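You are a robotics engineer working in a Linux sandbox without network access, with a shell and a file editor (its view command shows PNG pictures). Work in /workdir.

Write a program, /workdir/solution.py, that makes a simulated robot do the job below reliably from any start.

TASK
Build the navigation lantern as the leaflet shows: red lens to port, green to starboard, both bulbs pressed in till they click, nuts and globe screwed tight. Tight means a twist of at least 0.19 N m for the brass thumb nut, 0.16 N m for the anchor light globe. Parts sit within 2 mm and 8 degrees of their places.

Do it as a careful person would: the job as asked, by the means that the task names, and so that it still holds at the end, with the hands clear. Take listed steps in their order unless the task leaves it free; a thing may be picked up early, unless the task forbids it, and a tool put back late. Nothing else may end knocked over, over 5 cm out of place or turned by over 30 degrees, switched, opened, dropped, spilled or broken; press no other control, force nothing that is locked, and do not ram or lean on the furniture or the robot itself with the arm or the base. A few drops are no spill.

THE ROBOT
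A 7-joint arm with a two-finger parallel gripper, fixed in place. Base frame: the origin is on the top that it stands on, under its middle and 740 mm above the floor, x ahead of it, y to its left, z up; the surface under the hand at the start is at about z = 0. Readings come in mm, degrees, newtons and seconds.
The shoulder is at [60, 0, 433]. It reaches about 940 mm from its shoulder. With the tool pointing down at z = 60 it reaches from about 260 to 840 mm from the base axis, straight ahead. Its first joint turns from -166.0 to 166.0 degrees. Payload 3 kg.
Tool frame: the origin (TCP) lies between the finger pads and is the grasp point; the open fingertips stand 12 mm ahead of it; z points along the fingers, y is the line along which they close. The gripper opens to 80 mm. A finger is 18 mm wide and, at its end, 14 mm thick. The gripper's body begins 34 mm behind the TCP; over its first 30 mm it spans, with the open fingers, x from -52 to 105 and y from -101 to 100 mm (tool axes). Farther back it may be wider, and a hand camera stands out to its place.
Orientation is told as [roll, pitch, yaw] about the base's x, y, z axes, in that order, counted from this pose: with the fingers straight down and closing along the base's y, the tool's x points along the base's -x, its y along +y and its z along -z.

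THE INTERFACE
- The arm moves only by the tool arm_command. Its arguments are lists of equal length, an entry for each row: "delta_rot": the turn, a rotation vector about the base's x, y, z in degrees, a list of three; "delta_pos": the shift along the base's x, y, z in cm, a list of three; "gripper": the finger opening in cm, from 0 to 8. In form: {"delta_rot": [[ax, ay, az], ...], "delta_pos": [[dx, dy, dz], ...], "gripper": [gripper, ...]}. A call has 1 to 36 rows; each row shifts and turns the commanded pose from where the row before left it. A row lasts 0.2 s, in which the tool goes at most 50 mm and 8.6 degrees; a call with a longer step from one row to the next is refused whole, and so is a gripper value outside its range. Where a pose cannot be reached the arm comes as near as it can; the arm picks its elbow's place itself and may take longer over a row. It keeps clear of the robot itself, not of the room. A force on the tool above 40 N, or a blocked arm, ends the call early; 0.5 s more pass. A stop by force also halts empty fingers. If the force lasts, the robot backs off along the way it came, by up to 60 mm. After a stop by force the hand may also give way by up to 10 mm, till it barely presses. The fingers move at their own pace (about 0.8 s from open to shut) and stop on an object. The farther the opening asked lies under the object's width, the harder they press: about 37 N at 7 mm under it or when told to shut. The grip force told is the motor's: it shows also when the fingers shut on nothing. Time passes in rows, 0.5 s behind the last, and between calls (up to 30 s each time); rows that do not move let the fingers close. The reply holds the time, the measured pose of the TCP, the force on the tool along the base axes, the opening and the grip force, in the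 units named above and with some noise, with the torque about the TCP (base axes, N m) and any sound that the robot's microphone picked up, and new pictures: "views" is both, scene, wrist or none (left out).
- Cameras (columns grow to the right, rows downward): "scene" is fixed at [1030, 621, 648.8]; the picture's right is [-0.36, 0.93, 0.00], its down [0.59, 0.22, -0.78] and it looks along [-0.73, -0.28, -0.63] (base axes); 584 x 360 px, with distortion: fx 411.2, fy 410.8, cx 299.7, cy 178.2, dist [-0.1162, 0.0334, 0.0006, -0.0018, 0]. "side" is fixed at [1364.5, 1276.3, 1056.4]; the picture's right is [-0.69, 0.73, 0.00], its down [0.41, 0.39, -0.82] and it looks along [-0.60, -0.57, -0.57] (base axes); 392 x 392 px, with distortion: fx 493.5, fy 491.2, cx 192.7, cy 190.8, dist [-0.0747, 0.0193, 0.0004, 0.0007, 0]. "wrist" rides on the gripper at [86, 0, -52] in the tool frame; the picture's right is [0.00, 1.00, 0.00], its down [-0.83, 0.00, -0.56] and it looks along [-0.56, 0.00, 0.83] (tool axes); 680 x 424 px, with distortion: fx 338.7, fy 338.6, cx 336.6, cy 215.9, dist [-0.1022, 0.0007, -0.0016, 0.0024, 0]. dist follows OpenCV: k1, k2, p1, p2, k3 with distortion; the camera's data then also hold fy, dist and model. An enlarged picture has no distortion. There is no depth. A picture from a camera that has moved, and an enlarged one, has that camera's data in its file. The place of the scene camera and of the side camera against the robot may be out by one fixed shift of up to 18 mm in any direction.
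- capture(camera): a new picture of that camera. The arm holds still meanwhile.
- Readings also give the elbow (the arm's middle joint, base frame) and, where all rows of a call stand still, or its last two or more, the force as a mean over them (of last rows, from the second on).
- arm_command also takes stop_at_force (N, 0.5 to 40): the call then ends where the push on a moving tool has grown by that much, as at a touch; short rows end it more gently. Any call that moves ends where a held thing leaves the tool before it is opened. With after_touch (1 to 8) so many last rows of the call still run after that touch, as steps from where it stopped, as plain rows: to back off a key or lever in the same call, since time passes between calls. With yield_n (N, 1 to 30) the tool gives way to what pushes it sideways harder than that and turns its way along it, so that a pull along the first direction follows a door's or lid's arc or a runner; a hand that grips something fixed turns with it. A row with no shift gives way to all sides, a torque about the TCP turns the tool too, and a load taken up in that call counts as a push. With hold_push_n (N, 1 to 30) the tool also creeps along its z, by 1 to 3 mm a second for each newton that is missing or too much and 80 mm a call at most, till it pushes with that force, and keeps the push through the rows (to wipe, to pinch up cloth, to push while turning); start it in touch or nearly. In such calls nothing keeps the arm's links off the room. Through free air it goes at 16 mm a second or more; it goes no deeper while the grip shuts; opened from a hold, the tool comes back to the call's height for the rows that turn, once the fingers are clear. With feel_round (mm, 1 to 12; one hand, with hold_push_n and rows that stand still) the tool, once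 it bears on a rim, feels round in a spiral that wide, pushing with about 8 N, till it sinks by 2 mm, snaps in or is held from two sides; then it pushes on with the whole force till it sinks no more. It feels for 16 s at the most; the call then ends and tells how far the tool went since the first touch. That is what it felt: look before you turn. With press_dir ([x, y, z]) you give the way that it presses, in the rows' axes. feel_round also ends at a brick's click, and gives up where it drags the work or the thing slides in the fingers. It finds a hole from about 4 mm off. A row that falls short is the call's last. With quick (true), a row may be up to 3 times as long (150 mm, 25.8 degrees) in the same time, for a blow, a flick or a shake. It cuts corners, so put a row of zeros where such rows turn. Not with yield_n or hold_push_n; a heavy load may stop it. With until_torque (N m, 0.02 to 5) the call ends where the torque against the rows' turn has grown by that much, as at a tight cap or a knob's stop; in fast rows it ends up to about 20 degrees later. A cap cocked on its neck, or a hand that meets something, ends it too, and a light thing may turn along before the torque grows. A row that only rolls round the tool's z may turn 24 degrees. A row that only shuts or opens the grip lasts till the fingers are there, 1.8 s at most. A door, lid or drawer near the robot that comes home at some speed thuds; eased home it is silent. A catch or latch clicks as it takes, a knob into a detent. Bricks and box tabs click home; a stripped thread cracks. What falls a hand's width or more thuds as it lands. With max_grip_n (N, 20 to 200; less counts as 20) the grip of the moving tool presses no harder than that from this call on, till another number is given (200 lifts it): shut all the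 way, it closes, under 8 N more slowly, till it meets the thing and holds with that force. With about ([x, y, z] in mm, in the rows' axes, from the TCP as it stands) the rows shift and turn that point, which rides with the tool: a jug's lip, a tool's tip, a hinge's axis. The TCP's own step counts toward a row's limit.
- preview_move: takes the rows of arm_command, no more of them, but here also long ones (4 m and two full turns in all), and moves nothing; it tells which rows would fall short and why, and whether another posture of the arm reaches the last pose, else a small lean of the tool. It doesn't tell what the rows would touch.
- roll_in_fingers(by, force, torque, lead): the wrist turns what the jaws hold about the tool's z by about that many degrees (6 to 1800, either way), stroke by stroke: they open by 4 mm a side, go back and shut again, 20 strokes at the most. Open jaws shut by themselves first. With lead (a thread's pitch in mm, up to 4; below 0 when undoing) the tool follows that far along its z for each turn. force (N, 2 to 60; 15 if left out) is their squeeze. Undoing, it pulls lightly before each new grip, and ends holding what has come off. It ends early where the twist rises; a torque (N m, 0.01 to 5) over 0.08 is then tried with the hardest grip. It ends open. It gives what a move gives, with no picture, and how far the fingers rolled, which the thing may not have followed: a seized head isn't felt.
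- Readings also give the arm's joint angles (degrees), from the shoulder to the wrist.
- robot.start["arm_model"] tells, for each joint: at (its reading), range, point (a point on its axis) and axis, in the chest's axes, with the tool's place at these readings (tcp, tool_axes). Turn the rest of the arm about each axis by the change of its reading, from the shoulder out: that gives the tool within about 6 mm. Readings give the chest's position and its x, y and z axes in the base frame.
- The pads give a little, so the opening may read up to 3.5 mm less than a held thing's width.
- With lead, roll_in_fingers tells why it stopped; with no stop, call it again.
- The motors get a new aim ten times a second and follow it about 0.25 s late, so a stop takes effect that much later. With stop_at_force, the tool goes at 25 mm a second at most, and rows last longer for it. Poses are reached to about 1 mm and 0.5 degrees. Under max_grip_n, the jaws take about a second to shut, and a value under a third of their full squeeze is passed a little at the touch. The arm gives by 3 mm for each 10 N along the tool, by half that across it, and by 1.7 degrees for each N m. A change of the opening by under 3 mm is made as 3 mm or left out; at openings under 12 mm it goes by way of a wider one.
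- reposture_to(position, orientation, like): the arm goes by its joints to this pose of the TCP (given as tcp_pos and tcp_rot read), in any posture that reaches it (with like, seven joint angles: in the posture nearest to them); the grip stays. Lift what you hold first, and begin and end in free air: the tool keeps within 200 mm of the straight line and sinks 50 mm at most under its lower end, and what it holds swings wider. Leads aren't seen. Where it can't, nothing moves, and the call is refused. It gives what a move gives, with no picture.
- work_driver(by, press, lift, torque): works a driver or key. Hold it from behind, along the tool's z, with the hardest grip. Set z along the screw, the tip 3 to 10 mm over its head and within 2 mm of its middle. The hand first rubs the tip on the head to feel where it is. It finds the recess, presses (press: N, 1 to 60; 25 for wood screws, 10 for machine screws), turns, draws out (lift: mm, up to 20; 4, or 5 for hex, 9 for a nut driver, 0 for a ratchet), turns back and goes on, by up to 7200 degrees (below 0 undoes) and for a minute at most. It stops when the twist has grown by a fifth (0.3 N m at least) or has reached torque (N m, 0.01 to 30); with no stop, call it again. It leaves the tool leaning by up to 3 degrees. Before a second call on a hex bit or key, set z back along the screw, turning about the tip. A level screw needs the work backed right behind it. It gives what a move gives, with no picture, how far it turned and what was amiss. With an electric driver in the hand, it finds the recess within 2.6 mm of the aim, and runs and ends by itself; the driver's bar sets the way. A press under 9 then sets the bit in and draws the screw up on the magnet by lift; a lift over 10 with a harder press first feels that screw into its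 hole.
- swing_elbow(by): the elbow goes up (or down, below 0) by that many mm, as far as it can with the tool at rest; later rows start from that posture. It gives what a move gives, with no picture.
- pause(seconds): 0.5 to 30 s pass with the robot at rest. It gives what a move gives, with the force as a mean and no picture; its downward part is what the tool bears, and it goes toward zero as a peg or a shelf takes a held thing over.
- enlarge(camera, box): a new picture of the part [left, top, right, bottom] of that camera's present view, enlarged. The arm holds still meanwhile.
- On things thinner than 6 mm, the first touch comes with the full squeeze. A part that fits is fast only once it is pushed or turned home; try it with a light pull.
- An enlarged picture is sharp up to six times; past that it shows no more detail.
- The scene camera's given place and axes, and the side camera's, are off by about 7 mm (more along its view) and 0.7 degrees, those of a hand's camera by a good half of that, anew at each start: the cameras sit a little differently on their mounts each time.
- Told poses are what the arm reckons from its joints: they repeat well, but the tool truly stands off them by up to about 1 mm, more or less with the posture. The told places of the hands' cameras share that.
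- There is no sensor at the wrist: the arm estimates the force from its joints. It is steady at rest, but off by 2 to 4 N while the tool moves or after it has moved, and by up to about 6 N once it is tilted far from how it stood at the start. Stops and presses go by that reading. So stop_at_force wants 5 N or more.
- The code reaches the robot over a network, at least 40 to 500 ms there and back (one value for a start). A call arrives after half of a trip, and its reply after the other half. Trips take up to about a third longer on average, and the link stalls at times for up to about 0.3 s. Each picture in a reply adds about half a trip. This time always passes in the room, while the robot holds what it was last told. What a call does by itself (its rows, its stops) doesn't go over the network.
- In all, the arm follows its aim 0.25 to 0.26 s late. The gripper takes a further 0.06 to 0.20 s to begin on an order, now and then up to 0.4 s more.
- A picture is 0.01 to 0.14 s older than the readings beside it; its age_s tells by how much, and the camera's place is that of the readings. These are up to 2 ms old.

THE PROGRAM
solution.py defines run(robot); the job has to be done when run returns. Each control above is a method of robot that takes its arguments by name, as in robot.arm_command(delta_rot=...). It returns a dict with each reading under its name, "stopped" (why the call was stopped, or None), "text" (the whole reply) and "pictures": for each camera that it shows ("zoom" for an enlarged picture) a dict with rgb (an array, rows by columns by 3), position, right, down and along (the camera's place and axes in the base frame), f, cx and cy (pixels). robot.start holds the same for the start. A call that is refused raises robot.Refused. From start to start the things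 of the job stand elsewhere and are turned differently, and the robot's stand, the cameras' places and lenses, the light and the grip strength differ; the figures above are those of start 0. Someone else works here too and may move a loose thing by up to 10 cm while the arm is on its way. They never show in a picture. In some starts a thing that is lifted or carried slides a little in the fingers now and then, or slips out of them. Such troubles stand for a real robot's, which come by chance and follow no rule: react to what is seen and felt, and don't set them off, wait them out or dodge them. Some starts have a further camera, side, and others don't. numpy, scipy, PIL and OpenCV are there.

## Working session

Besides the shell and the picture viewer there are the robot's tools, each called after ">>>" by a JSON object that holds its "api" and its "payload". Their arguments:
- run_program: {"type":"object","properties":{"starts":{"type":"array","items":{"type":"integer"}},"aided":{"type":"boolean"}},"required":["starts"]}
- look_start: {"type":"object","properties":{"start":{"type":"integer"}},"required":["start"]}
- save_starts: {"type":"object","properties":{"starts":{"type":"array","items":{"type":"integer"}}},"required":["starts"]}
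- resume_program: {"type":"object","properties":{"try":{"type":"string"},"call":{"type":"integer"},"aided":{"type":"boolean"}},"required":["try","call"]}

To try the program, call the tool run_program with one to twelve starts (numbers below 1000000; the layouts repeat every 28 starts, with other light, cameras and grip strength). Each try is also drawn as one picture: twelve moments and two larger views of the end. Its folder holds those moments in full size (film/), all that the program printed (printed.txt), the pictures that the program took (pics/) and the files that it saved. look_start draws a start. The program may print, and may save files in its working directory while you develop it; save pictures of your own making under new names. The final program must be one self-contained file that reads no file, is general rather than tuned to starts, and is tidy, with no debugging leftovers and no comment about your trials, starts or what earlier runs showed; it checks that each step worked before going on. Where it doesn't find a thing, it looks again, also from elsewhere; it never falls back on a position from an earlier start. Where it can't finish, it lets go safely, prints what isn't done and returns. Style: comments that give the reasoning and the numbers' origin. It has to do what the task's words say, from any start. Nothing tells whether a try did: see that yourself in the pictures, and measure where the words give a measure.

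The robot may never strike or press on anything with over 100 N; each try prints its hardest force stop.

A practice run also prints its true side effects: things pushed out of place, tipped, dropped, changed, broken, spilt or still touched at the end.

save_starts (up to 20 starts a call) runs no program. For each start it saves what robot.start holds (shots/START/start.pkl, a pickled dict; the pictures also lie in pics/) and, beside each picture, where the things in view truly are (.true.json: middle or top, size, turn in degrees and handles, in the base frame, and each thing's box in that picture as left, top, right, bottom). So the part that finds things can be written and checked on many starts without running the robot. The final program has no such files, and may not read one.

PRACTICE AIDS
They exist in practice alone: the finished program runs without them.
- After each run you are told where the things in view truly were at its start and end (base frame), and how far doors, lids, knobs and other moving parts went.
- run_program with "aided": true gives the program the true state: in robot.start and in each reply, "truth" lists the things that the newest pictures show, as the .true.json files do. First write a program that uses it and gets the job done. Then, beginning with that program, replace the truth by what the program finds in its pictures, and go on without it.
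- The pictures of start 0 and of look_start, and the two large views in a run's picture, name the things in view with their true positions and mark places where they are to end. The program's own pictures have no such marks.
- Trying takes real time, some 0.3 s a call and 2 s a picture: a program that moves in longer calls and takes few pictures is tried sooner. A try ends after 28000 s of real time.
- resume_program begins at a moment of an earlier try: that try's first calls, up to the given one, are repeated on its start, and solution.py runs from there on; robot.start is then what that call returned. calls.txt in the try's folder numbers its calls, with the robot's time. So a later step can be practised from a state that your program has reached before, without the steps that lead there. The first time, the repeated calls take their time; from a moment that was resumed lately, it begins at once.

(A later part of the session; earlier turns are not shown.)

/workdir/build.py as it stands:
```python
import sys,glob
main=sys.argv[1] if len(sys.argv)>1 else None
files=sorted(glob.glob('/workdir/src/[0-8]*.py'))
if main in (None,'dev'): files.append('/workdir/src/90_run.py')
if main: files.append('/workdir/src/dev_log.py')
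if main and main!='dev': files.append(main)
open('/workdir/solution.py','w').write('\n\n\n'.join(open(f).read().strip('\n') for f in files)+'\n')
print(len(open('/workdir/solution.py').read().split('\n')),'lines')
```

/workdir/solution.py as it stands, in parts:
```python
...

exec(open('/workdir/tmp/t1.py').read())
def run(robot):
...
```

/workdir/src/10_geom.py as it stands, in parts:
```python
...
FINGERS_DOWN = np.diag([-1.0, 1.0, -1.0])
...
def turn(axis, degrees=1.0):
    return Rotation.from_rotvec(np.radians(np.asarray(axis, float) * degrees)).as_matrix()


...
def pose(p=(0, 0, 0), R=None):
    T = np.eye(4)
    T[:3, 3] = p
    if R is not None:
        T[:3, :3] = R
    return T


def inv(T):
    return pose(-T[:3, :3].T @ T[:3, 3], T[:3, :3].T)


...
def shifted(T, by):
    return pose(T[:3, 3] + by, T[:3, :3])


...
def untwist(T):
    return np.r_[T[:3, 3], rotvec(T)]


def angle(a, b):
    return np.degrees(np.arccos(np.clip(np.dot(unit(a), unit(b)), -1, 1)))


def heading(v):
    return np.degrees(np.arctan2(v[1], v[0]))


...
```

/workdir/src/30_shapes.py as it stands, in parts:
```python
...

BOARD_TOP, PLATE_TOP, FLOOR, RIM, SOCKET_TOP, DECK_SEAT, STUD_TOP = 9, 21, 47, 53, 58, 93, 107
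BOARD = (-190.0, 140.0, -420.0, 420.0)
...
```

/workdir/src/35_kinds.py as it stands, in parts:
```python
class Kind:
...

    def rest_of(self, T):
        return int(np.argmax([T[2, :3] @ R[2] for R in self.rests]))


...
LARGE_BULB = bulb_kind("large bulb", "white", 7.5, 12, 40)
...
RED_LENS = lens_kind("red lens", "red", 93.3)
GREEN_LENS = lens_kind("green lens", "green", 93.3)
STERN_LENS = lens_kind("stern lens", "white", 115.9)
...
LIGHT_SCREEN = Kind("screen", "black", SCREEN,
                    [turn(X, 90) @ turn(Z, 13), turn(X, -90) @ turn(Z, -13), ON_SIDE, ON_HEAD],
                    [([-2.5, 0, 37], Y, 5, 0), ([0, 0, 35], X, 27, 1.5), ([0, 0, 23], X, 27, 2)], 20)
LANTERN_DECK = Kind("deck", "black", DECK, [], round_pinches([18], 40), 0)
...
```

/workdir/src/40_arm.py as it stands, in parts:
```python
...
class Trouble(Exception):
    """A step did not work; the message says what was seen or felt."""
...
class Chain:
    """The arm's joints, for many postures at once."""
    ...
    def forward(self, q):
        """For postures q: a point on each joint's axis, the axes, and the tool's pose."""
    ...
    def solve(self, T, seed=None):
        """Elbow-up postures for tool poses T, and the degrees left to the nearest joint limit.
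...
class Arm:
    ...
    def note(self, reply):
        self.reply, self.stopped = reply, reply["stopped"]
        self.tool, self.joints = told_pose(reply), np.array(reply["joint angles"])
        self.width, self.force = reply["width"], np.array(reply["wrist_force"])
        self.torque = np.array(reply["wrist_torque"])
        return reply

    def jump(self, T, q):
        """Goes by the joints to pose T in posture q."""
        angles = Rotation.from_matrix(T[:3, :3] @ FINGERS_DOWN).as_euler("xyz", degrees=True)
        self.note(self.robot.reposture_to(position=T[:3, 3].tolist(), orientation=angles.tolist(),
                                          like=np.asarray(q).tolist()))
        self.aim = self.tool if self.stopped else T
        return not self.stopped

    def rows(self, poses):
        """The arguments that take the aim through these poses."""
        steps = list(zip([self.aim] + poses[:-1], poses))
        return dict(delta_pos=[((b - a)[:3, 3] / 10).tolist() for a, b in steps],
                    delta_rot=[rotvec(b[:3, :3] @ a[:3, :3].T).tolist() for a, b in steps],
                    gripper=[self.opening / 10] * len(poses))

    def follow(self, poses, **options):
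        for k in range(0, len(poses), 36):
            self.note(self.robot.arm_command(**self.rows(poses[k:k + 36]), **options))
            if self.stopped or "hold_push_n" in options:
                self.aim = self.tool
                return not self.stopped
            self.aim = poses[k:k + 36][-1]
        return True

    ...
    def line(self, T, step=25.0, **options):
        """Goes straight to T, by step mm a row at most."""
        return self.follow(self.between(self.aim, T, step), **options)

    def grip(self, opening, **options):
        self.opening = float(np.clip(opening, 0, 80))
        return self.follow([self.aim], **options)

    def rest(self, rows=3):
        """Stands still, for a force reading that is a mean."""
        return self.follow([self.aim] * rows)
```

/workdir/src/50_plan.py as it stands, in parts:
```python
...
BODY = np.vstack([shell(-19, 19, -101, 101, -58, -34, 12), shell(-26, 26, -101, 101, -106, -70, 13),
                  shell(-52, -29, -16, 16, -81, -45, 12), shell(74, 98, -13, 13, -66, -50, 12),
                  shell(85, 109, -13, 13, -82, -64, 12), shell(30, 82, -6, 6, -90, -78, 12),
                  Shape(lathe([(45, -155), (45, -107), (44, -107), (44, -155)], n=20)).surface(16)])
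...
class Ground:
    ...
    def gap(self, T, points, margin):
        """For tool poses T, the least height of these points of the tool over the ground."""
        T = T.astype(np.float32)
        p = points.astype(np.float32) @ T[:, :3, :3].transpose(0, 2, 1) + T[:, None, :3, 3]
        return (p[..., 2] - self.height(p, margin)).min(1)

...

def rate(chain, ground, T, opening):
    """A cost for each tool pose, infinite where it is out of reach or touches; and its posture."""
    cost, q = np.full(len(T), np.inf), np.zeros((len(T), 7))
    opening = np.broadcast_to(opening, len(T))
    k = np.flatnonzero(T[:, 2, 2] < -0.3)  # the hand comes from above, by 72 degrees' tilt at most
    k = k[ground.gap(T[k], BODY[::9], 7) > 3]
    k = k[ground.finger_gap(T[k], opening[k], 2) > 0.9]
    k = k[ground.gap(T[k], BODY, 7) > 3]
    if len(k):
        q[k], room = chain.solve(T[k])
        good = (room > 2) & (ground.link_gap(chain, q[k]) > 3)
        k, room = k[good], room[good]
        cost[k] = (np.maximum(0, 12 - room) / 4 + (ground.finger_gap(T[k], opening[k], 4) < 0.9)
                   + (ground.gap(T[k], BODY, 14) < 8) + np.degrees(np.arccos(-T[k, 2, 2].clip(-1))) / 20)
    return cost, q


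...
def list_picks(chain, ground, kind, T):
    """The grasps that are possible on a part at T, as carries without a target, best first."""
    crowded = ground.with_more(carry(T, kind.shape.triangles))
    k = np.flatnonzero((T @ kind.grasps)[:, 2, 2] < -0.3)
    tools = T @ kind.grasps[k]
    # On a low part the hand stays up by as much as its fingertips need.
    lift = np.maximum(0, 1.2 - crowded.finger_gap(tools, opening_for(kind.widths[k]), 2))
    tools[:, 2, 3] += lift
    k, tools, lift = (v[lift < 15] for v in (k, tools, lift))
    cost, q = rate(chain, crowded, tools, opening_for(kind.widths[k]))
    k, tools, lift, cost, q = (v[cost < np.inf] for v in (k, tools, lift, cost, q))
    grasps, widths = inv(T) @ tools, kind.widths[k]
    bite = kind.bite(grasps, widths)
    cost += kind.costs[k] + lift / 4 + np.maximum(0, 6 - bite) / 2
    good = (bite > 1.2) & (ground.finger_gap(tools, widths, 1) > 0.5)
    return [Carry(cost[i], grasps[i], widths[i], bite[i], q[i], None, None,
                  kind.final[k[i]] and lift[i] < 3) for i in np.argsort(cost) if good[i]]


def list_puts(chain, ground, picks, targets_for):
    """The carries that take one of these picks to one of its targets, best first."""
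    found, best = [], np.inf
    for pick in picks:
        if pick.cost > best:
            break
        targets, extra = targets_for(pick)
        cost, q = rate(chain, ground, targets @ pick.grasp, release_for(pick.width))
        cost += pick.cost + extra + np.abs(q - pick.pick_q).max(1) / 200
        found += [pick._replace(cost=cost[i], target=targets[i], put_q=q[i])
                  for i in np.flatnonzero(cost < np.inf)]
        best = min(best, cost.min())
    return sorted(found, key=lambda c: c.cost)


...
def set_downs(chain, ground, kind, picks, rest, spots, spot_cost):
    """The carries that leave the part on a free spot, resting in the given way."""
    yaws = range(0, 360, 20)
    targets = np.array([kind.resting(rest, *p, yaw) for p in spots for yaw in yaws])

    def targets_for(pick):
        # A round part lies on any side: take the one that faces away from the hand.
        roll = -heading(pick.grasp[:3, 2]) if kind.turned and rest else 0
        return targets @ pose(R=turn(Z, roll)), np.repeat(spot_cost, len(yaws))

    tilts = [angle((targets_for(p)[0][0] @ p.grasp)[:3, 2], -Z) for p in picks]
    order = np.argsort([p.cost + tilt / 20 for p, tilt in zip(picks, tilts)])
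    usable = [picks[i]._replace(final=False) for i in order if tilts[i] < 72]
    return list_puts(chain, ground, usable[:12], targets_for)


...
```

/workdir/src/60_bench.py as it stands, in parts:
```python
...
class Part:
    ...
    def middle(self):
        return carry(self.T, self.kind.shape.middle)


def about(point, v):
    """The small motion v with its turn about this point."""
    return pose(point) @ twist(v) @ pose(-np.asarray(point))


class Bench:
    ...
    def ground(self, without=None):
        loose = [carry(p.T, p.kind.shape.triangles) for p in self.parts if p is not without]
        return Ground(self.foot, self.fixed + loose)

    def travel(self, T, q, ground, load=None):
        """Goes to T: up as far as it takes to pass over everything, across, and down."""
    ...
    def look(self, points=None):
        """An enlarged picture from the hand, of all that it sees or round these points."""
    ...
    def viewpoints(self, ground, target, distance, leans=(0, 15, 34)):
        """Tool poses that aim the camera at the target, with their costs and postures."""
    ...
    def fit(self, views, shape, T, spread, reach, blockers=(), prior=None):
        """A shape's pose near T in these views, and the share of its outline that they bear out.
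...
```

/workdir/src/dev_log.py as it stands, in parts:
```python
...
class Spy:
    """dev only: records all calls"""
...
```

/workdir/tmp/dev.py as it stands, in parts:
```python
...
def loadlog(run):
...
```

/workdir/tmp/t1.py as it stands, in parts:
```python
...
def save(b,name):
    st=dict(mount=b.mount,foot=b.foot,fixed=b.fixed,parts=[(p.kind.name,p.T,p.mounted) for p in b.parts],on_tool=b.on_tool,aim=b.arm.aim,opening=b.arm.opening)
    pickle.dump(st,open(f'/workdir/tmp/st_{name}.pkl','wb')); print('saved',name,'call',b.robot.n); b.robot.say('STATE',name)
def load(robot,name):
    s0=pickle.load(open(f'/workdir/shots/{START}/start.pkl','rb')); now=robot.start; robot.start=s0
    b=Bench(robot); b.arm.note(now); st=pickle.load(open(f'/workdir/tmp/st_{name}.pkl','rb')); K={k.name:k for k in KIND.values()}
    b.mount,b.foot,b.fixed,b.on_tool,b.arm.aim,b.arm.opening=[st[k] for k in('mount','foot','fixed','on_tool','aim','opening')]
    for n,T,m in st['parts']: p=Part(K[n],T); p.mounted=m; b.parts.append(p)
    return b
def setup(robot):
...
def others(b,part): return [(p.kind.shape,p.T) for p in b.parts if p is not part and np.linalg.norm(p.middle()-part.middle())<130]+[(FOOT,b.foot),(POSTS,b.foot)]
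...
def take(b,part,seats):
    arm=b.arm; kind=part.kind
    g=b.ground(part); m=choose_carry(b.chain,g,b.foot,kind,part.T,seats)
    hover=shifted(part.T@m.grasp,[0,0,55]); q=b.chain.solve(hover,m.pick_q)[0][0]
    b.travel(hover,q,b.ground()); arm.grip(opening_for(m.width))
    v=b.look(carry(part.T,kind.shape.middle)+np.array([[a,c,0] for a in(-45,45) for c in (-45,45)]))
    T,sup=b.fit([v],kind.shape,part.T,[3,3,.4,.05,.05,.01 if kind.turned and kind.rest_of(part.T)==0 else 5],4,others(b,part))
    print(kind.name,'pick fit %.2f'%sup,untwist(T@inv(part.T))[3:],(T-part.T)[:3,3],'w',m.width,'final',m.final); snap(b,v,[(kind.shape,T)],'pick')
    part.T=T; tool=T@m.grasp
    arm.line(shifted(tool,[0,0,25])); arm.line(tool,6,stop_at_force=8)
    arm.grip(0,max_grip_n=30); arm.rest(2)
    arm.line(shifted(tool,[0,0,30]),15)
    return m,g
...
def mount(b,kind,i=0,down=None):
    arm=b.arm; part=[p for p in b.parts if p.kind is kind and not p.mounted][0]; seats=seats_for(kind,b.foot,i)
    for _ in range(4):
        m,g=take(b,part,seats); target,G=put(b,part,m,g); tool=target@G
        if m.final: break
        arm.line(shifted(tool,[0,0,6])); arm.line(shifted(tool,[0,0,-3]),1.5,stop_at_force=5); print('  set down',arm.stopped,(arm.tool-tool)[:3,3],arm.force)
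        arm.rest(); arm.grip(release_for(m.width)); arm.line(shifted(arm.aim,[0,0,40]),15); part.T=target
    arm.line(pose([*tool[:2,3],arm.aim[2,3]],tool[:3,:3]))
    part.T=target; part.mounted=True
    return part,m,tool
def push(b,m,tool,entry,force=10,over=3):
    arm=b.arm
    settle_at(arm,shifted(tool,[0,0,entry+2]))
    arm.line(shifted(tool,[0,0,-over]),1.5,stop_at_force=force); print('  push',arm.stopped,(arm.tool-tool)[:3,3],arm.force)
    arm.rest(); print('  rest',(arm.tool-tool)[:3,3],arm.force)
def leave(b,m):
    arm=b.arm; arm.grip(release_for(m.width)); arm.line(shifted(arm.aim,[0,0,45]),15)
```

View /workdir/runs/008_start20/film.png

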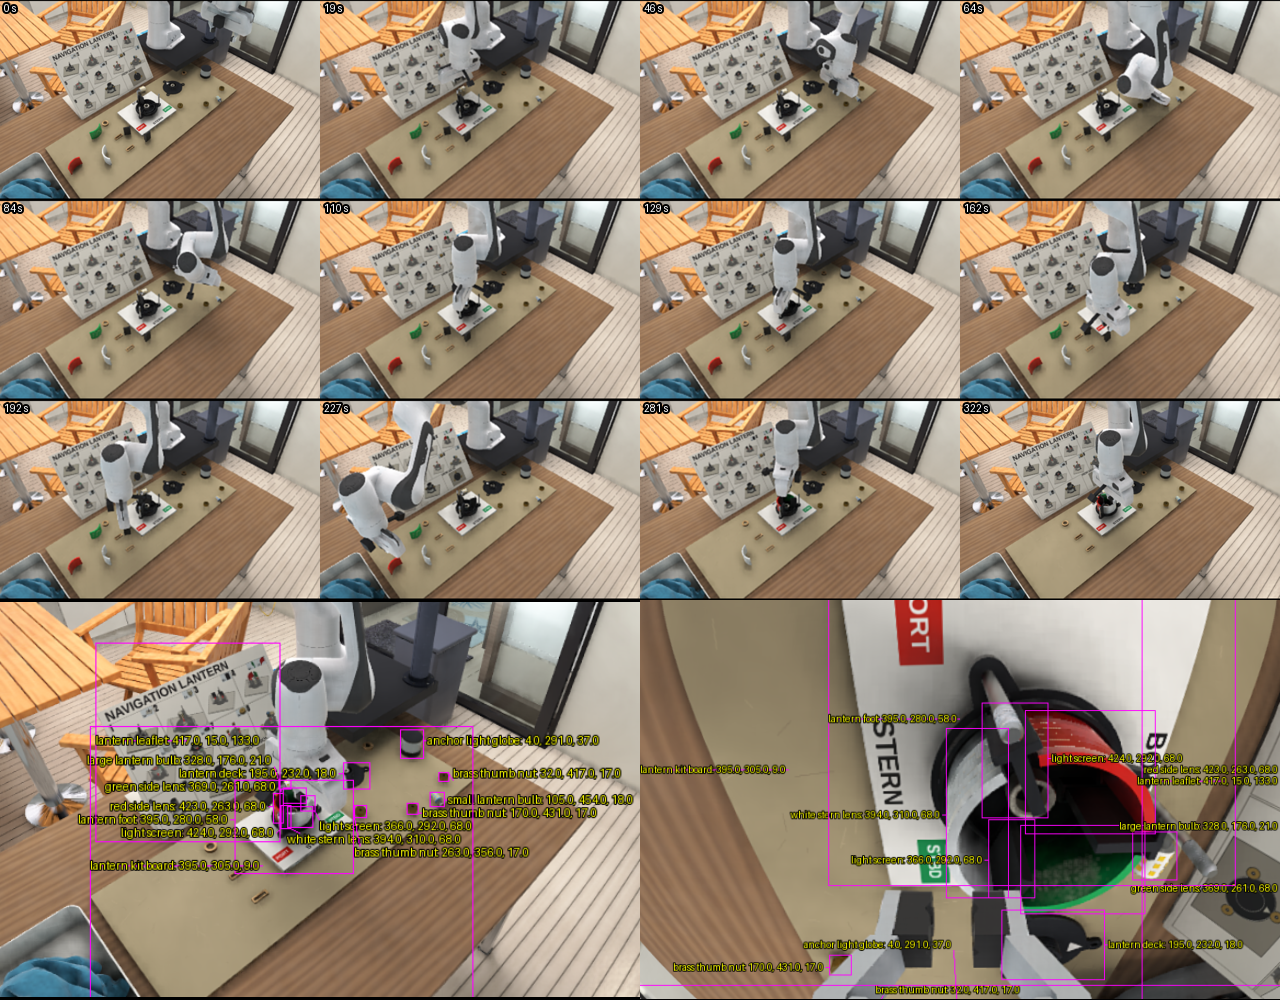

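```bash
cd /workdir && cat tmp/mont.py | head -20; cd runs/008_start20 && python ../../tmp/mont.py /workdir/tmp/m.png 3 o01_pick.png o07_pick.png o08_hand.png o10_hand.png o12_hand.png o16_hand.png
```

```text
import sys,cv2,numpy as np
out=sys.argv[1]; n=int(sys.argv[2]); fs=sys.argv[3:]
ims=[]
for f in fs:
    im=cv2.imread(f); h,w=im.shape[:2]; s=min(680/w,424/h); im=cv2.resize(im,(int(w*s),int(h*s)),interpolation=cv2.INTER_CUBIC if s>1 else cv2.INTER_AREA)
    c=np.zeros((424,680,3),np.uint8); c[:im.shape[0],:im.shape[1]]=im
    cv2.putText(c,f.split('/')[-1],(4,14),0,0.45,(0,255,255),1); ims.append(c)
while len(ims)%n: ims.append(np.zeros_like(ims[0]))
cv2.imwrite(out,np.vstack([np.hstack(ims[i:i+n]) for i in range(0,len(ims),n)]))
```

View /workdir/tmp/m.png

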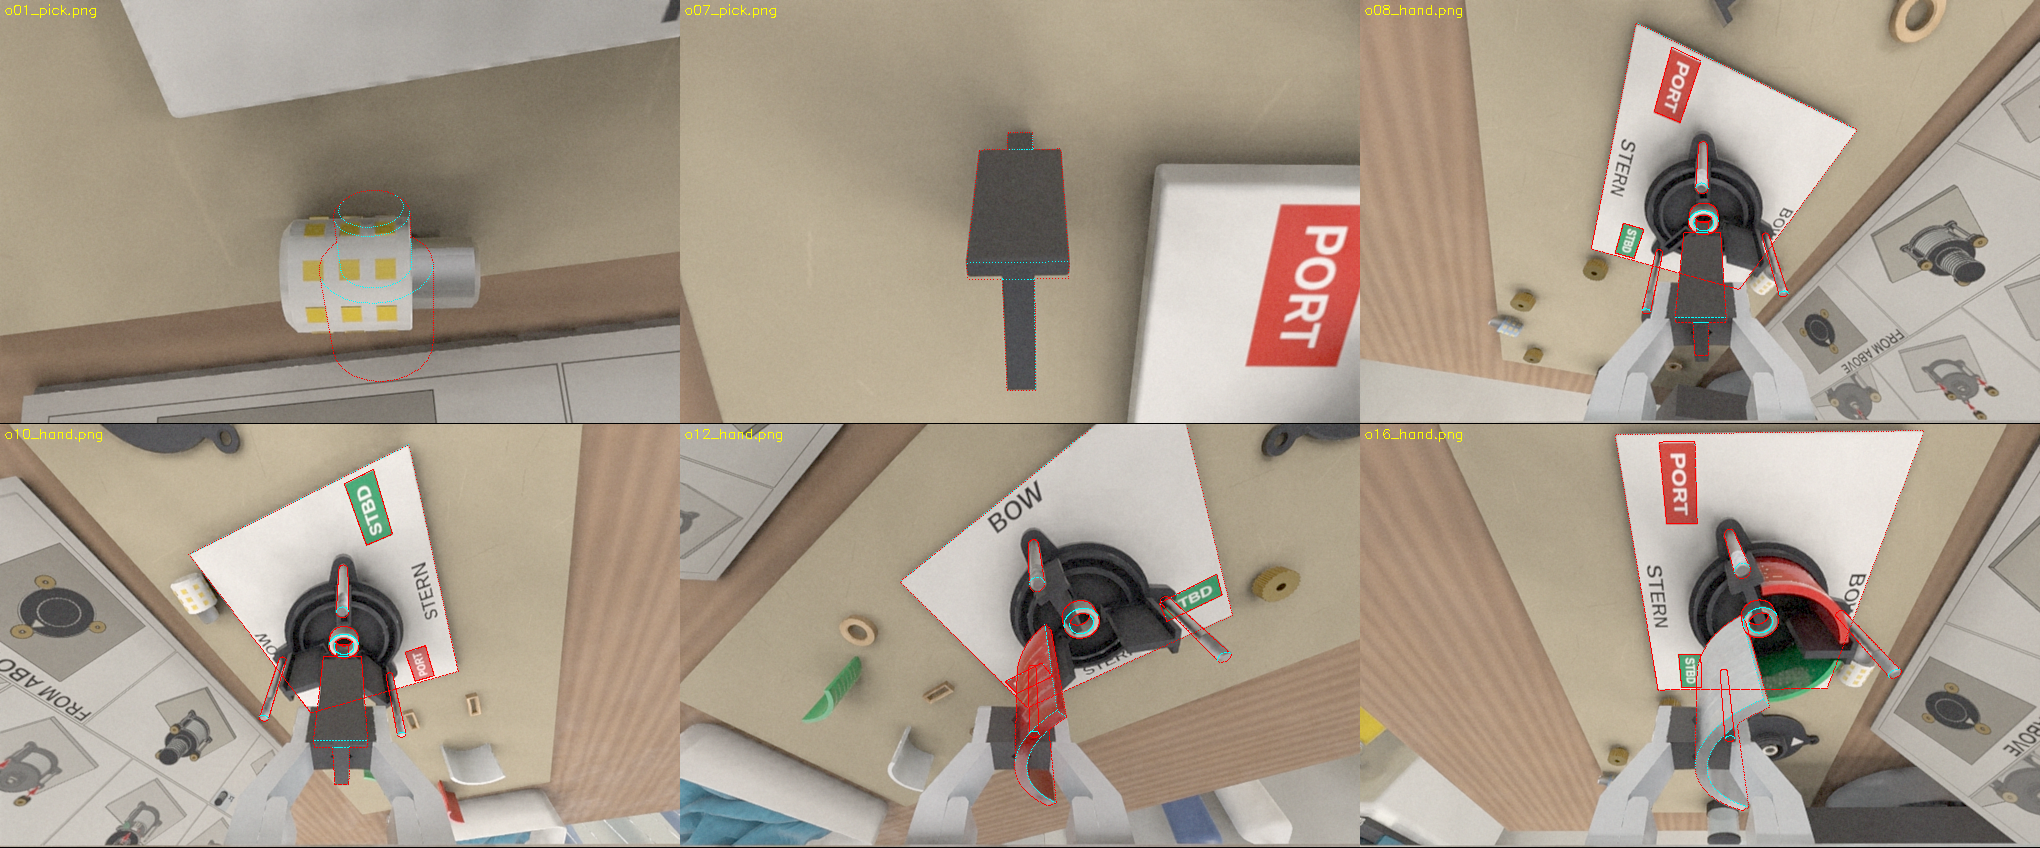

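```bash
cd /workdir
sed -i 's/= 9, 21, 47, 53, 58, 93, 107/= 9, 21, 45.5, 53, 58, 91.5, 107/' src/30_shapes.py
python - <<'EOF'
s=open('/workdir/tmp/t1.py').read()
s=s.replace("""    g=b.ground(part); m=choose""","""    if kind.rest_of(part.T) and not getattr(part,'seen',0):
        g=b.ground(); T,c,q=b.viewpoints(g,part.middle(),200); i=c.argmin(); b.travel(T[i],q[i],g); v=b.look(part.middle()+np.array([[a,c,0] for a in(-45,45) for c in (-45,45)]))
        fits=[b.fit([v],kind.shape,about(part.middle(),[0,0,0,0,0,a])@part.T,[3,3,.4,.05,.05,15],6,others(b,part)) for a in range(0,360,30)]
        part.T,sup=max(fits,key=lambda f:f[1]); print('found',sup); part.seen=1
    g=b.ground(part); m=choose""")
s=s.replace("""    arm.grip(0,max_grip_n=30); arm.rest(2)
""","""    arm.grip(0,max_grip_n=30); print('  grip',arm.width,arm.reply['grasp_force']); assert arm.width>m.width-4
""").replace("arm.stopped,(arm","bool(arm.stopped),(arm")
open('/workdir/tmp/t1.py','w').write(s)
EOF
cat > tmp/t1a.py <<'EOF'
exec(open('/workdir/tmp/t1.py').read())
def run(robot):
    robot=Spy(robot); b=setup(robot); arm=b.arm; save(b,'cal')
    part,m,tool=mount(b,LARGE_BULB); save(b,'bulbhover'); push(b,m,tool,13,8)
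    z0=arm.aim[2,3]
    for k in range(12):
        arm.line(shifted(arm.aim,[0,0,-1.5])); print('  step',(arm.tool-tool)[2,3].round(1),arm.force,arm.stopped,[k for k in arm.reply if 'sound' in k or 'heard' in k])
        if arm.force[2]>30 or arm.stopped or (arm.tool-tool)[2,3]<-2.5: break
    arm.line(shifted(arm.aim,[0,0,(arm.tool-arm.aim)[2,3]]))
    leave(b,m); b.look(); save(b,'bulb')
    for i,kind in enumerate([LIGHT_SCREEN,LIGHT_SCREEN,RED_LENS,GREEN_LENS,STERN_LENS]):
        part,m,tool=mount(b,kind,i); push(b,m,tool,8,20); leave(b,m)
    b.look(); save(b,'lens')
    part,m,tool=mount(b,LANTERN_DECK); push(b,m,tool,16,10); leave(b,m); b.look(); save(b,'deck')
EOF
python build.py tmp/t1a.py
```

```text
1011 lines
```

>>> {"api": "run_program", "payload": {"starts": [20]}}

```text
start 20: the program crashed; ended at 62 s after 36 calls; force stops 0; side effects: nl bulb is still touched; picture: runs/009_start20/film.png
truly, at the start (base frame, mm): light screen middle [487.0, 392.0, 32.0], turned 1.0 degrees; light screen middle [529.0, 314.0, 32.0], turned 148.0 degrees; red side lens middle [766.0, 305.0, 32.0], turned -76.0 degrees; white stern lens middle [658.0, 351.0, 32.0], turned -19.0 degrees; green side lens middle [622.0, 233.0, 32.0], turned 101.0 degrees; lantern deck middle [195.0, 231.0, 18.0], turned 180.0 degrees; large lantern bulb middle [325.0, 155.0, 21.0], turned -9.0 degrees; small lantern bulb middle [103.0, 454.0, 18.0], turned 70.0 degrees; brass thumb nut middle [263.0, 356.0, 17.0], turned -61.0 degrees; brass thumb nut middle [170.0, 431.0, 17.0], turned -96.0 degrees; brass thumb nut middle [32.0, 417.0, 17.0], turned 162.0 degrees; anchor light globe middle [4.0, 291.0, 37.0], turned 94.0 degrees
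truly, at the end (base frame, mm): light screen middle [487.0, 392.0, 32.0], turned 1.0 degrees; light screen middle [529.0, 314.0, 32.0], turned 148.0 degrees; red side lens middle [766.0, 305.0, 32.0], turned -76.0 degrees; white stern lens middle [658.0, 351.0, 32.0], turned -19.0 degrees; green side lens middle [622.0, 233.0, 32.0], turned 101.0 degrees; lantern deck middle [195.0, 231.0, 18.0], turned 180.0 degrees; large lantern bulb middle [141.0, 351.0, 92.0], turned 11.0 degrees; small lantern bulb middle [104.0, 454.0, 18.0], turned -19.0 degrees; brass thumb nut middle [263.0, 356.0, 17.0], turned -61.0 degrees; brass thumb nut middle [170.0, 431.0, 17.0], turned -96.0 degrees; brass thumb nut middle [32.0, 417.0, 17.0], turned 162.0 degrees; anchor light globe middle [4.0, 291.0, 37.0], turned 94.0 degrees; lantern kit board middle [395.0, 305.0, 9.0], turned 180.0 degrees; lantern foot middle [395.0, 280.0, 58.0], turned 180.0 degrees; blue mailer right front ear middle [98.0, 629.0, -214.0], turned to -0.0 degrees (shut 90.0, open 0.0); blue mailer front wall middle [225.0, 630.0, -214.0], turned to 0.0 degrees (shut 90.0, open 0.0)
truly, parts that move: blue mailer right front ear turns from 90 (shut) to 0 (open) degrees: -0 at the start, -0 to -0 on the way, -0 at the end; blue mailer front wall turns from 90 (shut) to 0 (open) degrees: 0 at the start, 0 to 0 on the way, 0 at the end
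cal 0.9945529890750268 [ 1.54  2.66 -1.12 -0.24  0.04  0.08] [395.89 280.44  -0.13   0.08   0.15 -89.84]
saved cal call 8
found 0.9707112970711297
large bulb pick fit 0.96 [ 0.    0.02 -0.48] [-0.73 -0.11  0.1 ] w 40 final False
  grip 39.8 28.2
  in hand 0.95 [-0.72 -0.12  0.93  0.   -0.35 -0.22]
  set down True [0.03 0.23 0.29] [ 0.5 -0.7 -0.5]
large bulb pick fit 1.00 [0.04 0.   0.02] [4.71 2.   0.12] w 24 final False
  grip 22.8 27.2
Traceback (most recent call last):
  File "solution.py", line 1000, in run
    part,m,tool=mount(b,LARGE_BULB); save(b,'bulbhover'); push(b,m,tool,13,8)
                ~~~~~^^^^^^^^^^^^^^
  File "<string>", line 81, in mount
  File "<string>", line 61, in put
  File "solution.py", line 890, in travel
    if not arm.jump(B, qb) or B[2, 3] > T[2, 3] + 1 and not arm.line(T, 35):
           ~~~~~~~~^^^^^^^
  File "solution.py", line 568, in jump
    self.note(self.robot.reposture_to(position=T[:3, 3].tolist(), orientation=angles.tolist(),
              ~~~~~~~~~~~~~~~~~~~~~~~^^^^^^^^^^^^^^^^^^^^^^^^^^^^^^^^^^^^^^^^^^^^^^^^^^^^^^^^^
  File "solution.py", line 982, in call
    try: r = fn(**kw)
             ~~^^^^^^
Refused: it found no way there; nothing moved
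```

```bash
cd /workdir && tail -12 runs/009_start20/trace.txt | cut -c1-230 | sed 's/arm_command/ac/; s/; the commanded.*//'; python - <<'EOF'
exec(open('/workdir/tmp/dev.py').read())
L=loadlog('009_start20')
print(L[-2][2]['joint angles'],L[-1][1])
c=Chain(L[0][2]); q=np.linspace(L[-2][2]['joint angles'],L[-1][1]['like'],9); P,_,T=c.forward(q); print(T[:,:3,3],P[:,4])
EOF
```

```text
25 ac {n: 3,d: [0.0,0.0,0.0],r: [0.0,0.0,0.0],g: 0.0} -> t42 p[134.2,350.4,25.3] r[-0.3,0.3,9.8] F[0.5,-0.6,-0.6] M[0.16,-0.02,0.11] w39.8 g28.2  mean force: [0.5, -0.63, -0.55]
26 ac {n: 1,d: [0.0,0.0,0.0],r: [0.0,0.0,0.0],g: 48.0} -> t43 p[134.2,350.4,25.3] r[-0.3,0.3,9.8] F[0.3,-0.7,-0.4] M[0.18,-0.03,0.12] w47.6 g0.1  mean force: [0.51, -0.62, -0.46]
27 ac {n: 3,d: [0.0,0.0,40.0],r: [0.0,0.0,0.0],g: 48.0} -> t45 p[133.9,350.3,65.2] r[-0.3,0.3,9.8] F[-0.5,0.8,0.0] M[-0.1,-0.17,-0.06] w47.6 g0.1  
28 reposture_to {position: [133.8,360.5,83.0],orientation: [5.3,-19.9,-81.8]} -> t52 p[133.4,360.7,82.9] r[5.4,-19.7,-82.1] F[0.7,-1.2,-1.0] M[0.11,0.0,0.12] w47.6 g0.0  
29 ac {n: 1,d: [0.0,0.0,0.0],r: [0.0,0.0,0.0],g: 36.0} -> t53 p[133.4,360.7,82.9] r[5.5,-19.7,-82.1] F[0.6,-1.0,-1.1] M[0.08,-0.01,0.12] w35.7 g0.1  mean force: [0.54, -0.98, -1.08]
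30 enlarge {camera: wrist,box: [184,91,472,271]} ->   2.27 times; it has an f, cx and cy of its own
31 ac {n: 2,d: [4.7,2.0,-29.9],r: [0.0,0.0,0.0],g: 36.0} -> t55 p[138.2,362.9,52.9] r[5.4,-19.9,-81.6] F[0.4,0.4,-1.7] M[-0.16,-0.3,0.06] w35.7 g0.0  
32 ac {n: 5,d: [0.0,0.0,-25.0],r: [0.0,-0.0,0.0],g: 36.0,stop_at_force: 8} -> t57 p[138.7,362.0,27.5] r[5.4,-19.9,-81.6] F[-0.1,-1.6,1.3] M[0.19,-0.31,0.15] w35.7 g0.1  
33 ac {n: 1,d: [0.0,0.0,0.0],r: [0.0,0.0,0.0],g: 0.0,max_grip_n: 30} -> t59 p[138.7,362.2,28.0] r[5.4,-19.9,-81.7] F[0.4,-1.6,1.4] M[0.18,-0.29,0.16] w22.8 g27.2  mean force: [0.33, -1.52, 1.36]
34 ac {n: 3,d: [0.0,0.0,30.0],r: [0.0,0.0,0.0],g: 0.0} -> t60 p[138.3,362.5,58.0] r[5.4,-19.9,-81.6] F[0.1,-0.5,-1.8] M[0.02,-0.25,0.07] w22.8 g27.7  
35 ac {n: 2,d: [0.0,0.0,41.3],r: [0.0,0.0,0.0],g: 0.0} -> t61 p[138.6,362.0,99.2] r[5.4,-19.9,-81.7] F[0.8,-0.2,-0.1] M[-0.02,-0.05,0.07] w22.8 g27.4  
36 reposture_to {'position': [242.1, 435.8, 99.4], 'orientation': [0.0, 70.0, 115.0]} REFUSED it found no way there; nothing moved
[76.1, 24.4, 2.7, 145.4, -26.3, 29.9, -175.4] {'position': [242.10545265251687, 435.8157568195793, 99.3844448020804], 'orientation': [0.0, 70.00000000000003, 114.99999999999997], 'like': [81.2422333513847, 57.474296054403794, 0.0, 90.9928895061513, -31.72993695874146, 96.71367009438677, -17.014134286544646]}
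[[139.13 362.31  99.34]
 [154.9  375.2   91.64]
 [170.63 386.89  86.09]
 [185.94 397.45  82.77]
 [200.43 406.96  81.71]
 [213.69 415.49  82.93]
 [225.31 423.1   86.36]
 [234.91 429.86  91.89]
 [242.1  435.8   99.39]] [[128.5  348.32 323.55]
 [133.43 382.5  315.39]
 [137.77 415.24 306.74]
 [141.48 446.41 297.69]
 [144.49 475.91 288.31]
 [146.79 503.63 278.68]
 [148.3  529.48 268.89]
 [149.   553.37 259.03]
 [148.83 575.22 249.18]]
```

```bash
cd /workdir && cat > tmp/t2.py <<'EOF'
exec(open('/workdir/tmp/t1.py').read())
def run(robot):
    robot=Spy(robot); b=load(robot,'cal'); arm=b.arm; arm.aim=arm.tool; arm.opening=0
    q0=arm.joints.copy(); q1=np.array([81.24, 57.47, 0.0, 90.99, -31.73, 96.71, -17.01]); T0=arm.tool
    def go(q,tag,dz=0):
        T=shifted(b.chain.forward(q[None])[2][0],[0,0,dz]); q=b.chain.solve(T,q)[0][0]
        try: t=arm.reply['time']; arm.jump(T,q); print(tag,'ok',arm.joints-q,round(arm.reply['time']-t,1)); return True
        except robot.Refused as e: print(tag,e)
    go(q1,'again')
    if go(q1,'+40',40): go(q1,'down'); go(q0,'back') or go(q0,'back+40',40); go(q0,'back')
    for s in (.25,.5,.75,1): go(q0+(q1-q0)*s,'part %s'%s)
    for s in (.5,0): go(q0+(q1-q0)*s,'part %s'%s)
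    T=b.chain.forward(np.linspace(q0,q1,26))[2][1:]
    arm.follow(list(T)); print('rows',arm.stopped,untwist(inv(T[-1])@arm.tool),arm.joints-q1)
    go(q1,'sync')
EOF
python build.py tmp/t2.py
```

```text
1012 lines
```

>>> {"api": "resume_program", "payload": {"try": "009_start20", "call": 35}}

```text
start 20: the program ran to its end; ended at 84 s after 10 calls; force stops 0; side effects: nl bulb is still touched; picture: runs/010_start20/film.png
truly, at the start (base frame, mm): light screen middle [487.0, 392.0, 32.0], turned 1.0 degrees; light screen middle [529.0, 314.0, 32.0], turned 148.0 degrees; red side lens middle [766.0, 305.0, 32.0], turned -76.0 degrees; white stern lens middle [658.0, 351.0, 32.0], turned -19.0 degrees; green side lens middle [622.0, 233.0, 32.0], turned 101.0 degrees; lantern deck middle [195.0, 231.0, 18.0], turned 180.0 degrees; large lantern bulb middle [325.0, 155.0, 21.0], turned -9.0 degrees; small lantern bulb middle [103.0, 454.0, 18.0], turned 70.0 degrees; brass thumb nut middle [263.0, 356.0, 17.0], turned -61.0 degrees; brass thumb nut middle [170.0, 431.0, 17.0], turned -96.0 degrees; brass thumb nut middle [32.0, 417.0, 17.0], turned 162.0 degrees; anchor light globe middle [4.0, 291.0, 37.0], turned 94.0 degrees
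truly, at the end (base frame, mm): light screen middle [487.0, 392.0, 32.0], turned 1.0 degrees; light screen middle [529.0, 314.0, 32.0], turned 148.0 degrees; red side lens middle [766.0, 305.0, 32.0], turned -76.0 degrees; white stern lens middle [658.0, 351.0, 32.0], turned -19.0 degrees; green side lens middle [622.0, 233.0, 32.0], turned 101.0 degrees; lantern deck middle [195.0, 231.0, 18.0], turned 180.0 degrees; large lantern bulb middle [245.0, 430.0, 88.0], turned 124.0 degrees; small lantern bulb middle [104.0, 454.0, 18.0], turned -19.0 degrees; brass thumb nut middle [263.0, 356.0, 17.0], turned -61.0 degrees; brass thumb nut middle [170.0, 431.0, 17.0], turned -96.0 degrees; brass thumb nut middle [32.0, 417.0, 17.0], turned 162.0 degrees; anchor light globe middle [4.0, 291.0, 37.0], turned 94.0 degrees; lantern kit board middle [395.0, 305.0, 9.0], turned 180.0 degrees; lantern foot middle [395.0, 280.0, 58.0], turned 180.0 degrees; blue mailer front wall middle [225.0, 630.0, -214.0], turned to 0.0 degrees (shut 90.0, open 0.0); blue mailer left front ear middle [353.0, 629.0, -214.0], turned to -0.0 degrees (shut 90.0, open 0.0)
truly, parts that move: blue mailer right front ear turns from 90 (shut) to 0 (open) degrees: -0 at the start, -0 to -0 on the way, -0 at the end; blue mailer front wall turns from 90 (shut) to 0 (open) degrees: 0 at the start, 0 to 0 on the way, 0 at the end; blue mailer left front ear turns from 90 (shut) to 0 (open) degrees: -0 at the start, -0 to -0 on the way, -0 at the end
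again it found no way there; nothing moved
+40 it found no way there; nothing moved
part 0.25 ok [-1.18  0.13  1.07 -0.1  -0.84  0.3   0.3 ] 2.9
part 0.5 ok [-2.27 -0.04  2.15  0.11 -1.79  0.39  1.1 ] 2.2
part 0.75 ok [-1.45  0.1   1.52 -0.19 -1.23  0.59  0.71] 1.9
part 1 ok [-0.74  0.03  0.9   0.01 -0.67  0.19  0.61] 2.0
part 0.5 ok [-2.27 -0.04  2.05  0.01 -1.49  0.49  0.9 ] 3.0
part 0 ok [-3.7  0.1  3.1 -0.1 -2.9  0.6  2.3] 3.0
rows None [-0.53 -0.13  0.08  0.19  0.11 -0.04] [ 25.96   5.83 -29.6    1.61  21.93  -7.31 -15.49]
sync ok [-0.74  0.13  0.7  -0.29 -0.47  0.49  0.51] 2.0
```

```bash
cd /workdir && python - <<'EOF'
s=open('src/40_arm.py').read()
a=s.index('    def jump'); b=s.index('    def rows')
s=s[:a]+'''    def jump(self, T, q, splits=3):
        """Goes by the joints to pose T in posture q; a way that is refused is taken in halves."""
        angles = Rotation.from_matrix(T[:3, :3] @ FINGERS_DOWN).as_euler("xyz", degrees=True)
        try:
            self.note(self.robot.reposture_to(position=T[:3, 3].tolist(),
                                              orientation=angles.tolist(), like=q.tolist()))
        except self.robot.Refused as refusal:
            if not splits:
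                raise Trouble(f"the arm can't go there: {refusal}")
            half = (self.joints + q) / 2
            return (self.jump(self.chain.forward(half[None])[2][0], half, splits - 1)
                    and self.jump(T, q, splits - 1))
        self.aim = self.tool if self.stopped else T
        return not self.stopped

'''+s[b:]
open('src/40_arm.py','w').write(s)
s=open('src/35_kinds.py').read()
s=s.replace('''    def rest_of(self, T):
        return int(np.argmax([T[2, :3] @ R[2] for R in self.rests]))
''','''    def levelled(self, T):
        """The same pose; a round part that lies is taken to lie with its y level."""
        if self.turned and abs(T[2, 2]) < 0.9:
            return T @ pose(R=turn(Z, heading(-T[2, :3])))
        return T

    def rest_of(self, T):
        return int(np.argmax([self.levelled(T)[2, :3] @ R[2] for R in self.rests]))
''')
open('src/35_kinds.py','w').write(s)
s=open('src/50_plan.py').read()
s=s.replace('''                   + (ground.gap(T[k], BODY, 14) < 8) + np.degrees(np.arccos(-T[k, 2, 2].clip(-1))) / 20)''','''                   + (ground.gap(T[k], BODY, 14) < 8) + tilt_cost(T[k]))''')
s=s.replace('''def rate(chain''','''def tilt_cost(T):
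    tilt = np.degrees(np.arccos(np.clip(-T[..., 2, 2], -1, 1)))
    return np.where(tilt < 72, tilt / 30 + (tilt / 40) ** 2, np.inf)


def rate(chain''')
s=s.replace('''    k = np.flatnonzero(T[:, 2, 2] < -0.3)  # the hand comes from above, by 72 degrees' tilt at most''','''    k = np.flatnonzero(tilt_cost(T) < np.inf)''')
s=s.replace('''    k = np.flatnonzero((T @ kind.grasps)[:, 2, 2] < -0.3)''','''    k = np.flatnonzero(tilt_cost(T @ kind.grasps) < np.inf)''')
s=s.replace('''    tilts = [angle((targets_for(p)[0][0] @ p.grasp)[:3, 2], -Z) for p in picks]
    order = np.argsort([p.cost + tilt / 20 for p, tilt in zip(picks, tilts)])
    usable = [picks[i]._replace(final=False) for i in order if tilts[i] < 72]
''','''    least = [p.cost + tilt_cost(targets_for(p)[0][0] @ p.grasp) for p in picks]
    usable = [picks[i]._replace(final=False) for i in np.argsort(least) if least[i] < np.inf]
''').replace('''        if pick.cost > best:
            break
''','''        if pick.cost > best:
            continue
''')
open('src/50_plan.py','w').write(s)
s=open('tmp/t1.py').read()
s=s.replace("part.seen=1","part.seen=1; part.T=kind.levelled(part.T)").replace("part.T=T; tool=T@m.grasp","T=part.T=kind.levelled(T); tool=T@m.grasp").replace("arm.line(shifted(arm.aim,[0,0,40]),15); part.T=target","arm.line(shifted(arm.aim,[0,0,40]),15); part.T=kind.levelled(target)")
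s=s.replace("[3,3,.4,.05,.05,.01 if kind.turned and kind.rest_of(part.T)==0 else 5],4,","[3,3,.4,.05,.05,.01 if kind.turned and kind.rest_of(part.T)==0 else 5],7 if kind.rest_of(part.T) else 4,")
open('tmp/t1.py','w').write(s)
EOF
python build.py tmp/t1a.py
```

```text
1028 lines
```

>>> {"api": "run_program", "payload": {"starts": [20]}}

```text
start 20: the program crashed; ended at 313 s after 200 calls; force stops 0; side effects: none; picture: runs/011_start20/film.png
truly, at the start (base frame, mm): light screen middle [487.0, 392.0, 32.0], turned 1.0 degrees; light screen middle [529.0, 314.0, 32.0], turned 148.0 degrees; red side lens middle [766.0, 305.0, 32.0], turned -76.0 degrees; white stern lens middle [658.0, 351.0, 32.0], turned -19.0 degrees; green side lens middle [622.0, 233.0, 32.0], turned 101.0 degrees; lantern deck middle [195.0, 231.0, 18.0], turned 180.0 degrees; large lantern bulb middle [325.0, 155.0, 21.0], turned -9.0 degrees; small lantern bulb middle [103.0, 454.0, 18.0], turned 70.0 degrees; brass thumb nut middle [263.0, 356.0, 17.0], turned -61.0 degrees; brass thumb nut middle [170.0, 431.0, 17.0], turned -96.0 degrees; brass thumb nut middle [32.0, 417.0, 17.0], turned 162.0 degrees; anchor light globe middle [4.0, 291.0, 37.0], turned 94.0 degrees
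truly, at the end (base frame, mm): light screen middle [425.0, 292.0, 68.0], turned 24.0 degrees; light screen middle [366.0, 292.0, 68.0], turned 156.0 degrees; red side lens middle [422.0, 262.0, 68.0], turned -33.0 degrees; white stern lens middle [395.0, 310.0, 68.0], turned 89.0 degrees; green side lens middle [368.0, 263.0, 68.0], turned -146.0 degrees; lantern deck middle [195.0, 232.0, 18.0], turned 180.0 degrees; large lantern bulb middle [395.0, 280.0, 65.0], turned 72.0 degrees; small lantern bulb middle [104.0, 454.0, 18.0], turned -19.0 degrees; brass thumb nut middle [263.0, 356.0, 17.0], turned -61.0 degrees; brass thumb nut middle [170.0, 431.0, 17.0], turned -96.0 degrees; brass thumb nut middle [32.0, 417.0, 17.0], turned 162.0 degrees; anchor light globe middle [4.0, 291.0, 37.0], turned 94.0 degrees; lantern foot middle [395.0, 280.0, 58.0], turned 180.0 degrees; lantern kit board middle [395.0, 305.0, 9.0], turned 180.0 degrees; lantern leaflet middle [417.0, 15.0, 133.0], turned 180.0 degrees
truly, parts that move: blue mailer right front ear turns from 90 (shut) to 0 (open) degrees: -0 at the start, -0 to -0 on the way, -0 at the end; blue mailer front wall turns from 90 (shut) to 0 (open) degrees: 0 at the start, 0 to 0 on the way, 0 at the end; blue mailer left front ear turns from 90 (shut) to 0 (open) degrees: -0 at the start, -0 to -0 on the way, -0 at the end
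 1.9 [-3.2 -1.   8.4] None []
  step 1.8 [-4.5 -2.2 14. ] None []
  step 1.7 [-5.5 -3.3 16.8] None []
  step 0.8 [-7.3 -1.6 19.1] None ['heard']
  step 0.7 [-8.3 -2.  22.1] None []
saved bulb call 80
screen pick fit 0.91 [0.03 0.05 0.42] [ 0.37  0.16 -0.57] w 5 final True
  grip 5.1 33.0
  in hand 0.90 [-1.44 -0.2   0.18 -0.17 -1.06 -0.16]
  foot [-0.07  0.58  0.07 -0.01  0.01  0.05] [1.0, 0.91] [440, 520]
  settled 3 [-0.01 -0.27 -0.01]
  push True [0.39 0.23 5.79] [-0.1  1.1  0.7]
  rest [0.49 0.23 5.89] [-0.7  1.   0.9]
screen pick fit 0.98 [-0.   -0.08  0.09] [ 1.7  -0.38 -1.1 ] w 5 final True
  grip 5.1 36.0
  in hand 0.87 [-0.18 -0.19  0.07  0.03 -1.47  0.51]
  foot [-0.15  0.45 -0.5  -0.06  0.05 -0.  ] [1.0, 1.0] [412, 520]
  settled 3 [ 0.1   0.07 -0.51]
  push False [ 0.9  -0.43 -0.31] [ 1.7 -3.6  5.8]
  rest [ 1.   -0.33 -0.31] [ 1.8 -3.2  5.4]
red lens pick fit 0.99 [0.13 0.03 0.44] [0.18 0.67 0.47] w 4.5 final True
  grip 4.8 36.3
  in hand 0.98 [ 0.68 -0.39 -0.78  0.49 -0.15 -0.91]
  foot [-0.06  0.43 -0.15 -0.22  0.15 -0.01] [1.0, 0.97] [397, 253]
  settled 2 [ 0.12 -0.16  0.07]
  push True [-0.68 -0.26  6.27] [-0.7 -0.5  0.7]
  rest [-0.58 -0.16  6.47] [-2.6 -1.4  1.7]
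green lens pick fit 0.99 [0.11 0.01 0.  ] [ 1.42  0.75 -0.28] w 4.5 final True
  grip 4.8 36.2
  in hand 0.94 [ 1.68  0.08 -0.69 -0.45 -0.16 -0.98]
  foot [-0.23 -0.06 -0.19  0.    0.05  0.08] [1.0, 0.98] [410, 271]
  settled 1 [-0.14  0.2   0.28]
  push True [ 1.06 -0.4   6.58] [ 0.6 -0.7  0.1]
  rest [ 1.06 -0.3   6.78] [ 3.  -0.1 -0.1]
stern lens pick fit 1.00 [0.08 0.11 0.21] [0.64 0.35 0.52] w 4.5 final True
  grip 4.4 36.1
  in hand 0.96 [-0.15 -0.42 -0.41  0.84  0.27 -0.72]
  foot [-0.05 -0.06 -0.04 -0.03 -0.04  0.11] [1.0, 1.0] [391, 416]
  settled 1 [0.08 0.11 0.17]
  push False [0.38 0.21 1.17] [-2.7 -3.   9.7]
  rest [0.48 0.31 1.17] [-2.7 -3.   9.7]
saved lens call 192
deck pick fit 0.81 [-0.02  0.   -0.11] [-0.33  0.62 -0.2 ] w 40 final True
  grip 0.0 15.2
Traceback (most recent call last):
  File "solution.py", line 1027, in run
    part,m,tool=mount(b,LANTERN_DECK); push(b,m,tool,16,10); leave(b,m); b.look(); save(b,'deck')
                ~~~~~^^^^^^^^^^^^^^^^
  File "<string>", line 81, in mount
  File "<string>", line 46, in take
AssertionError
```

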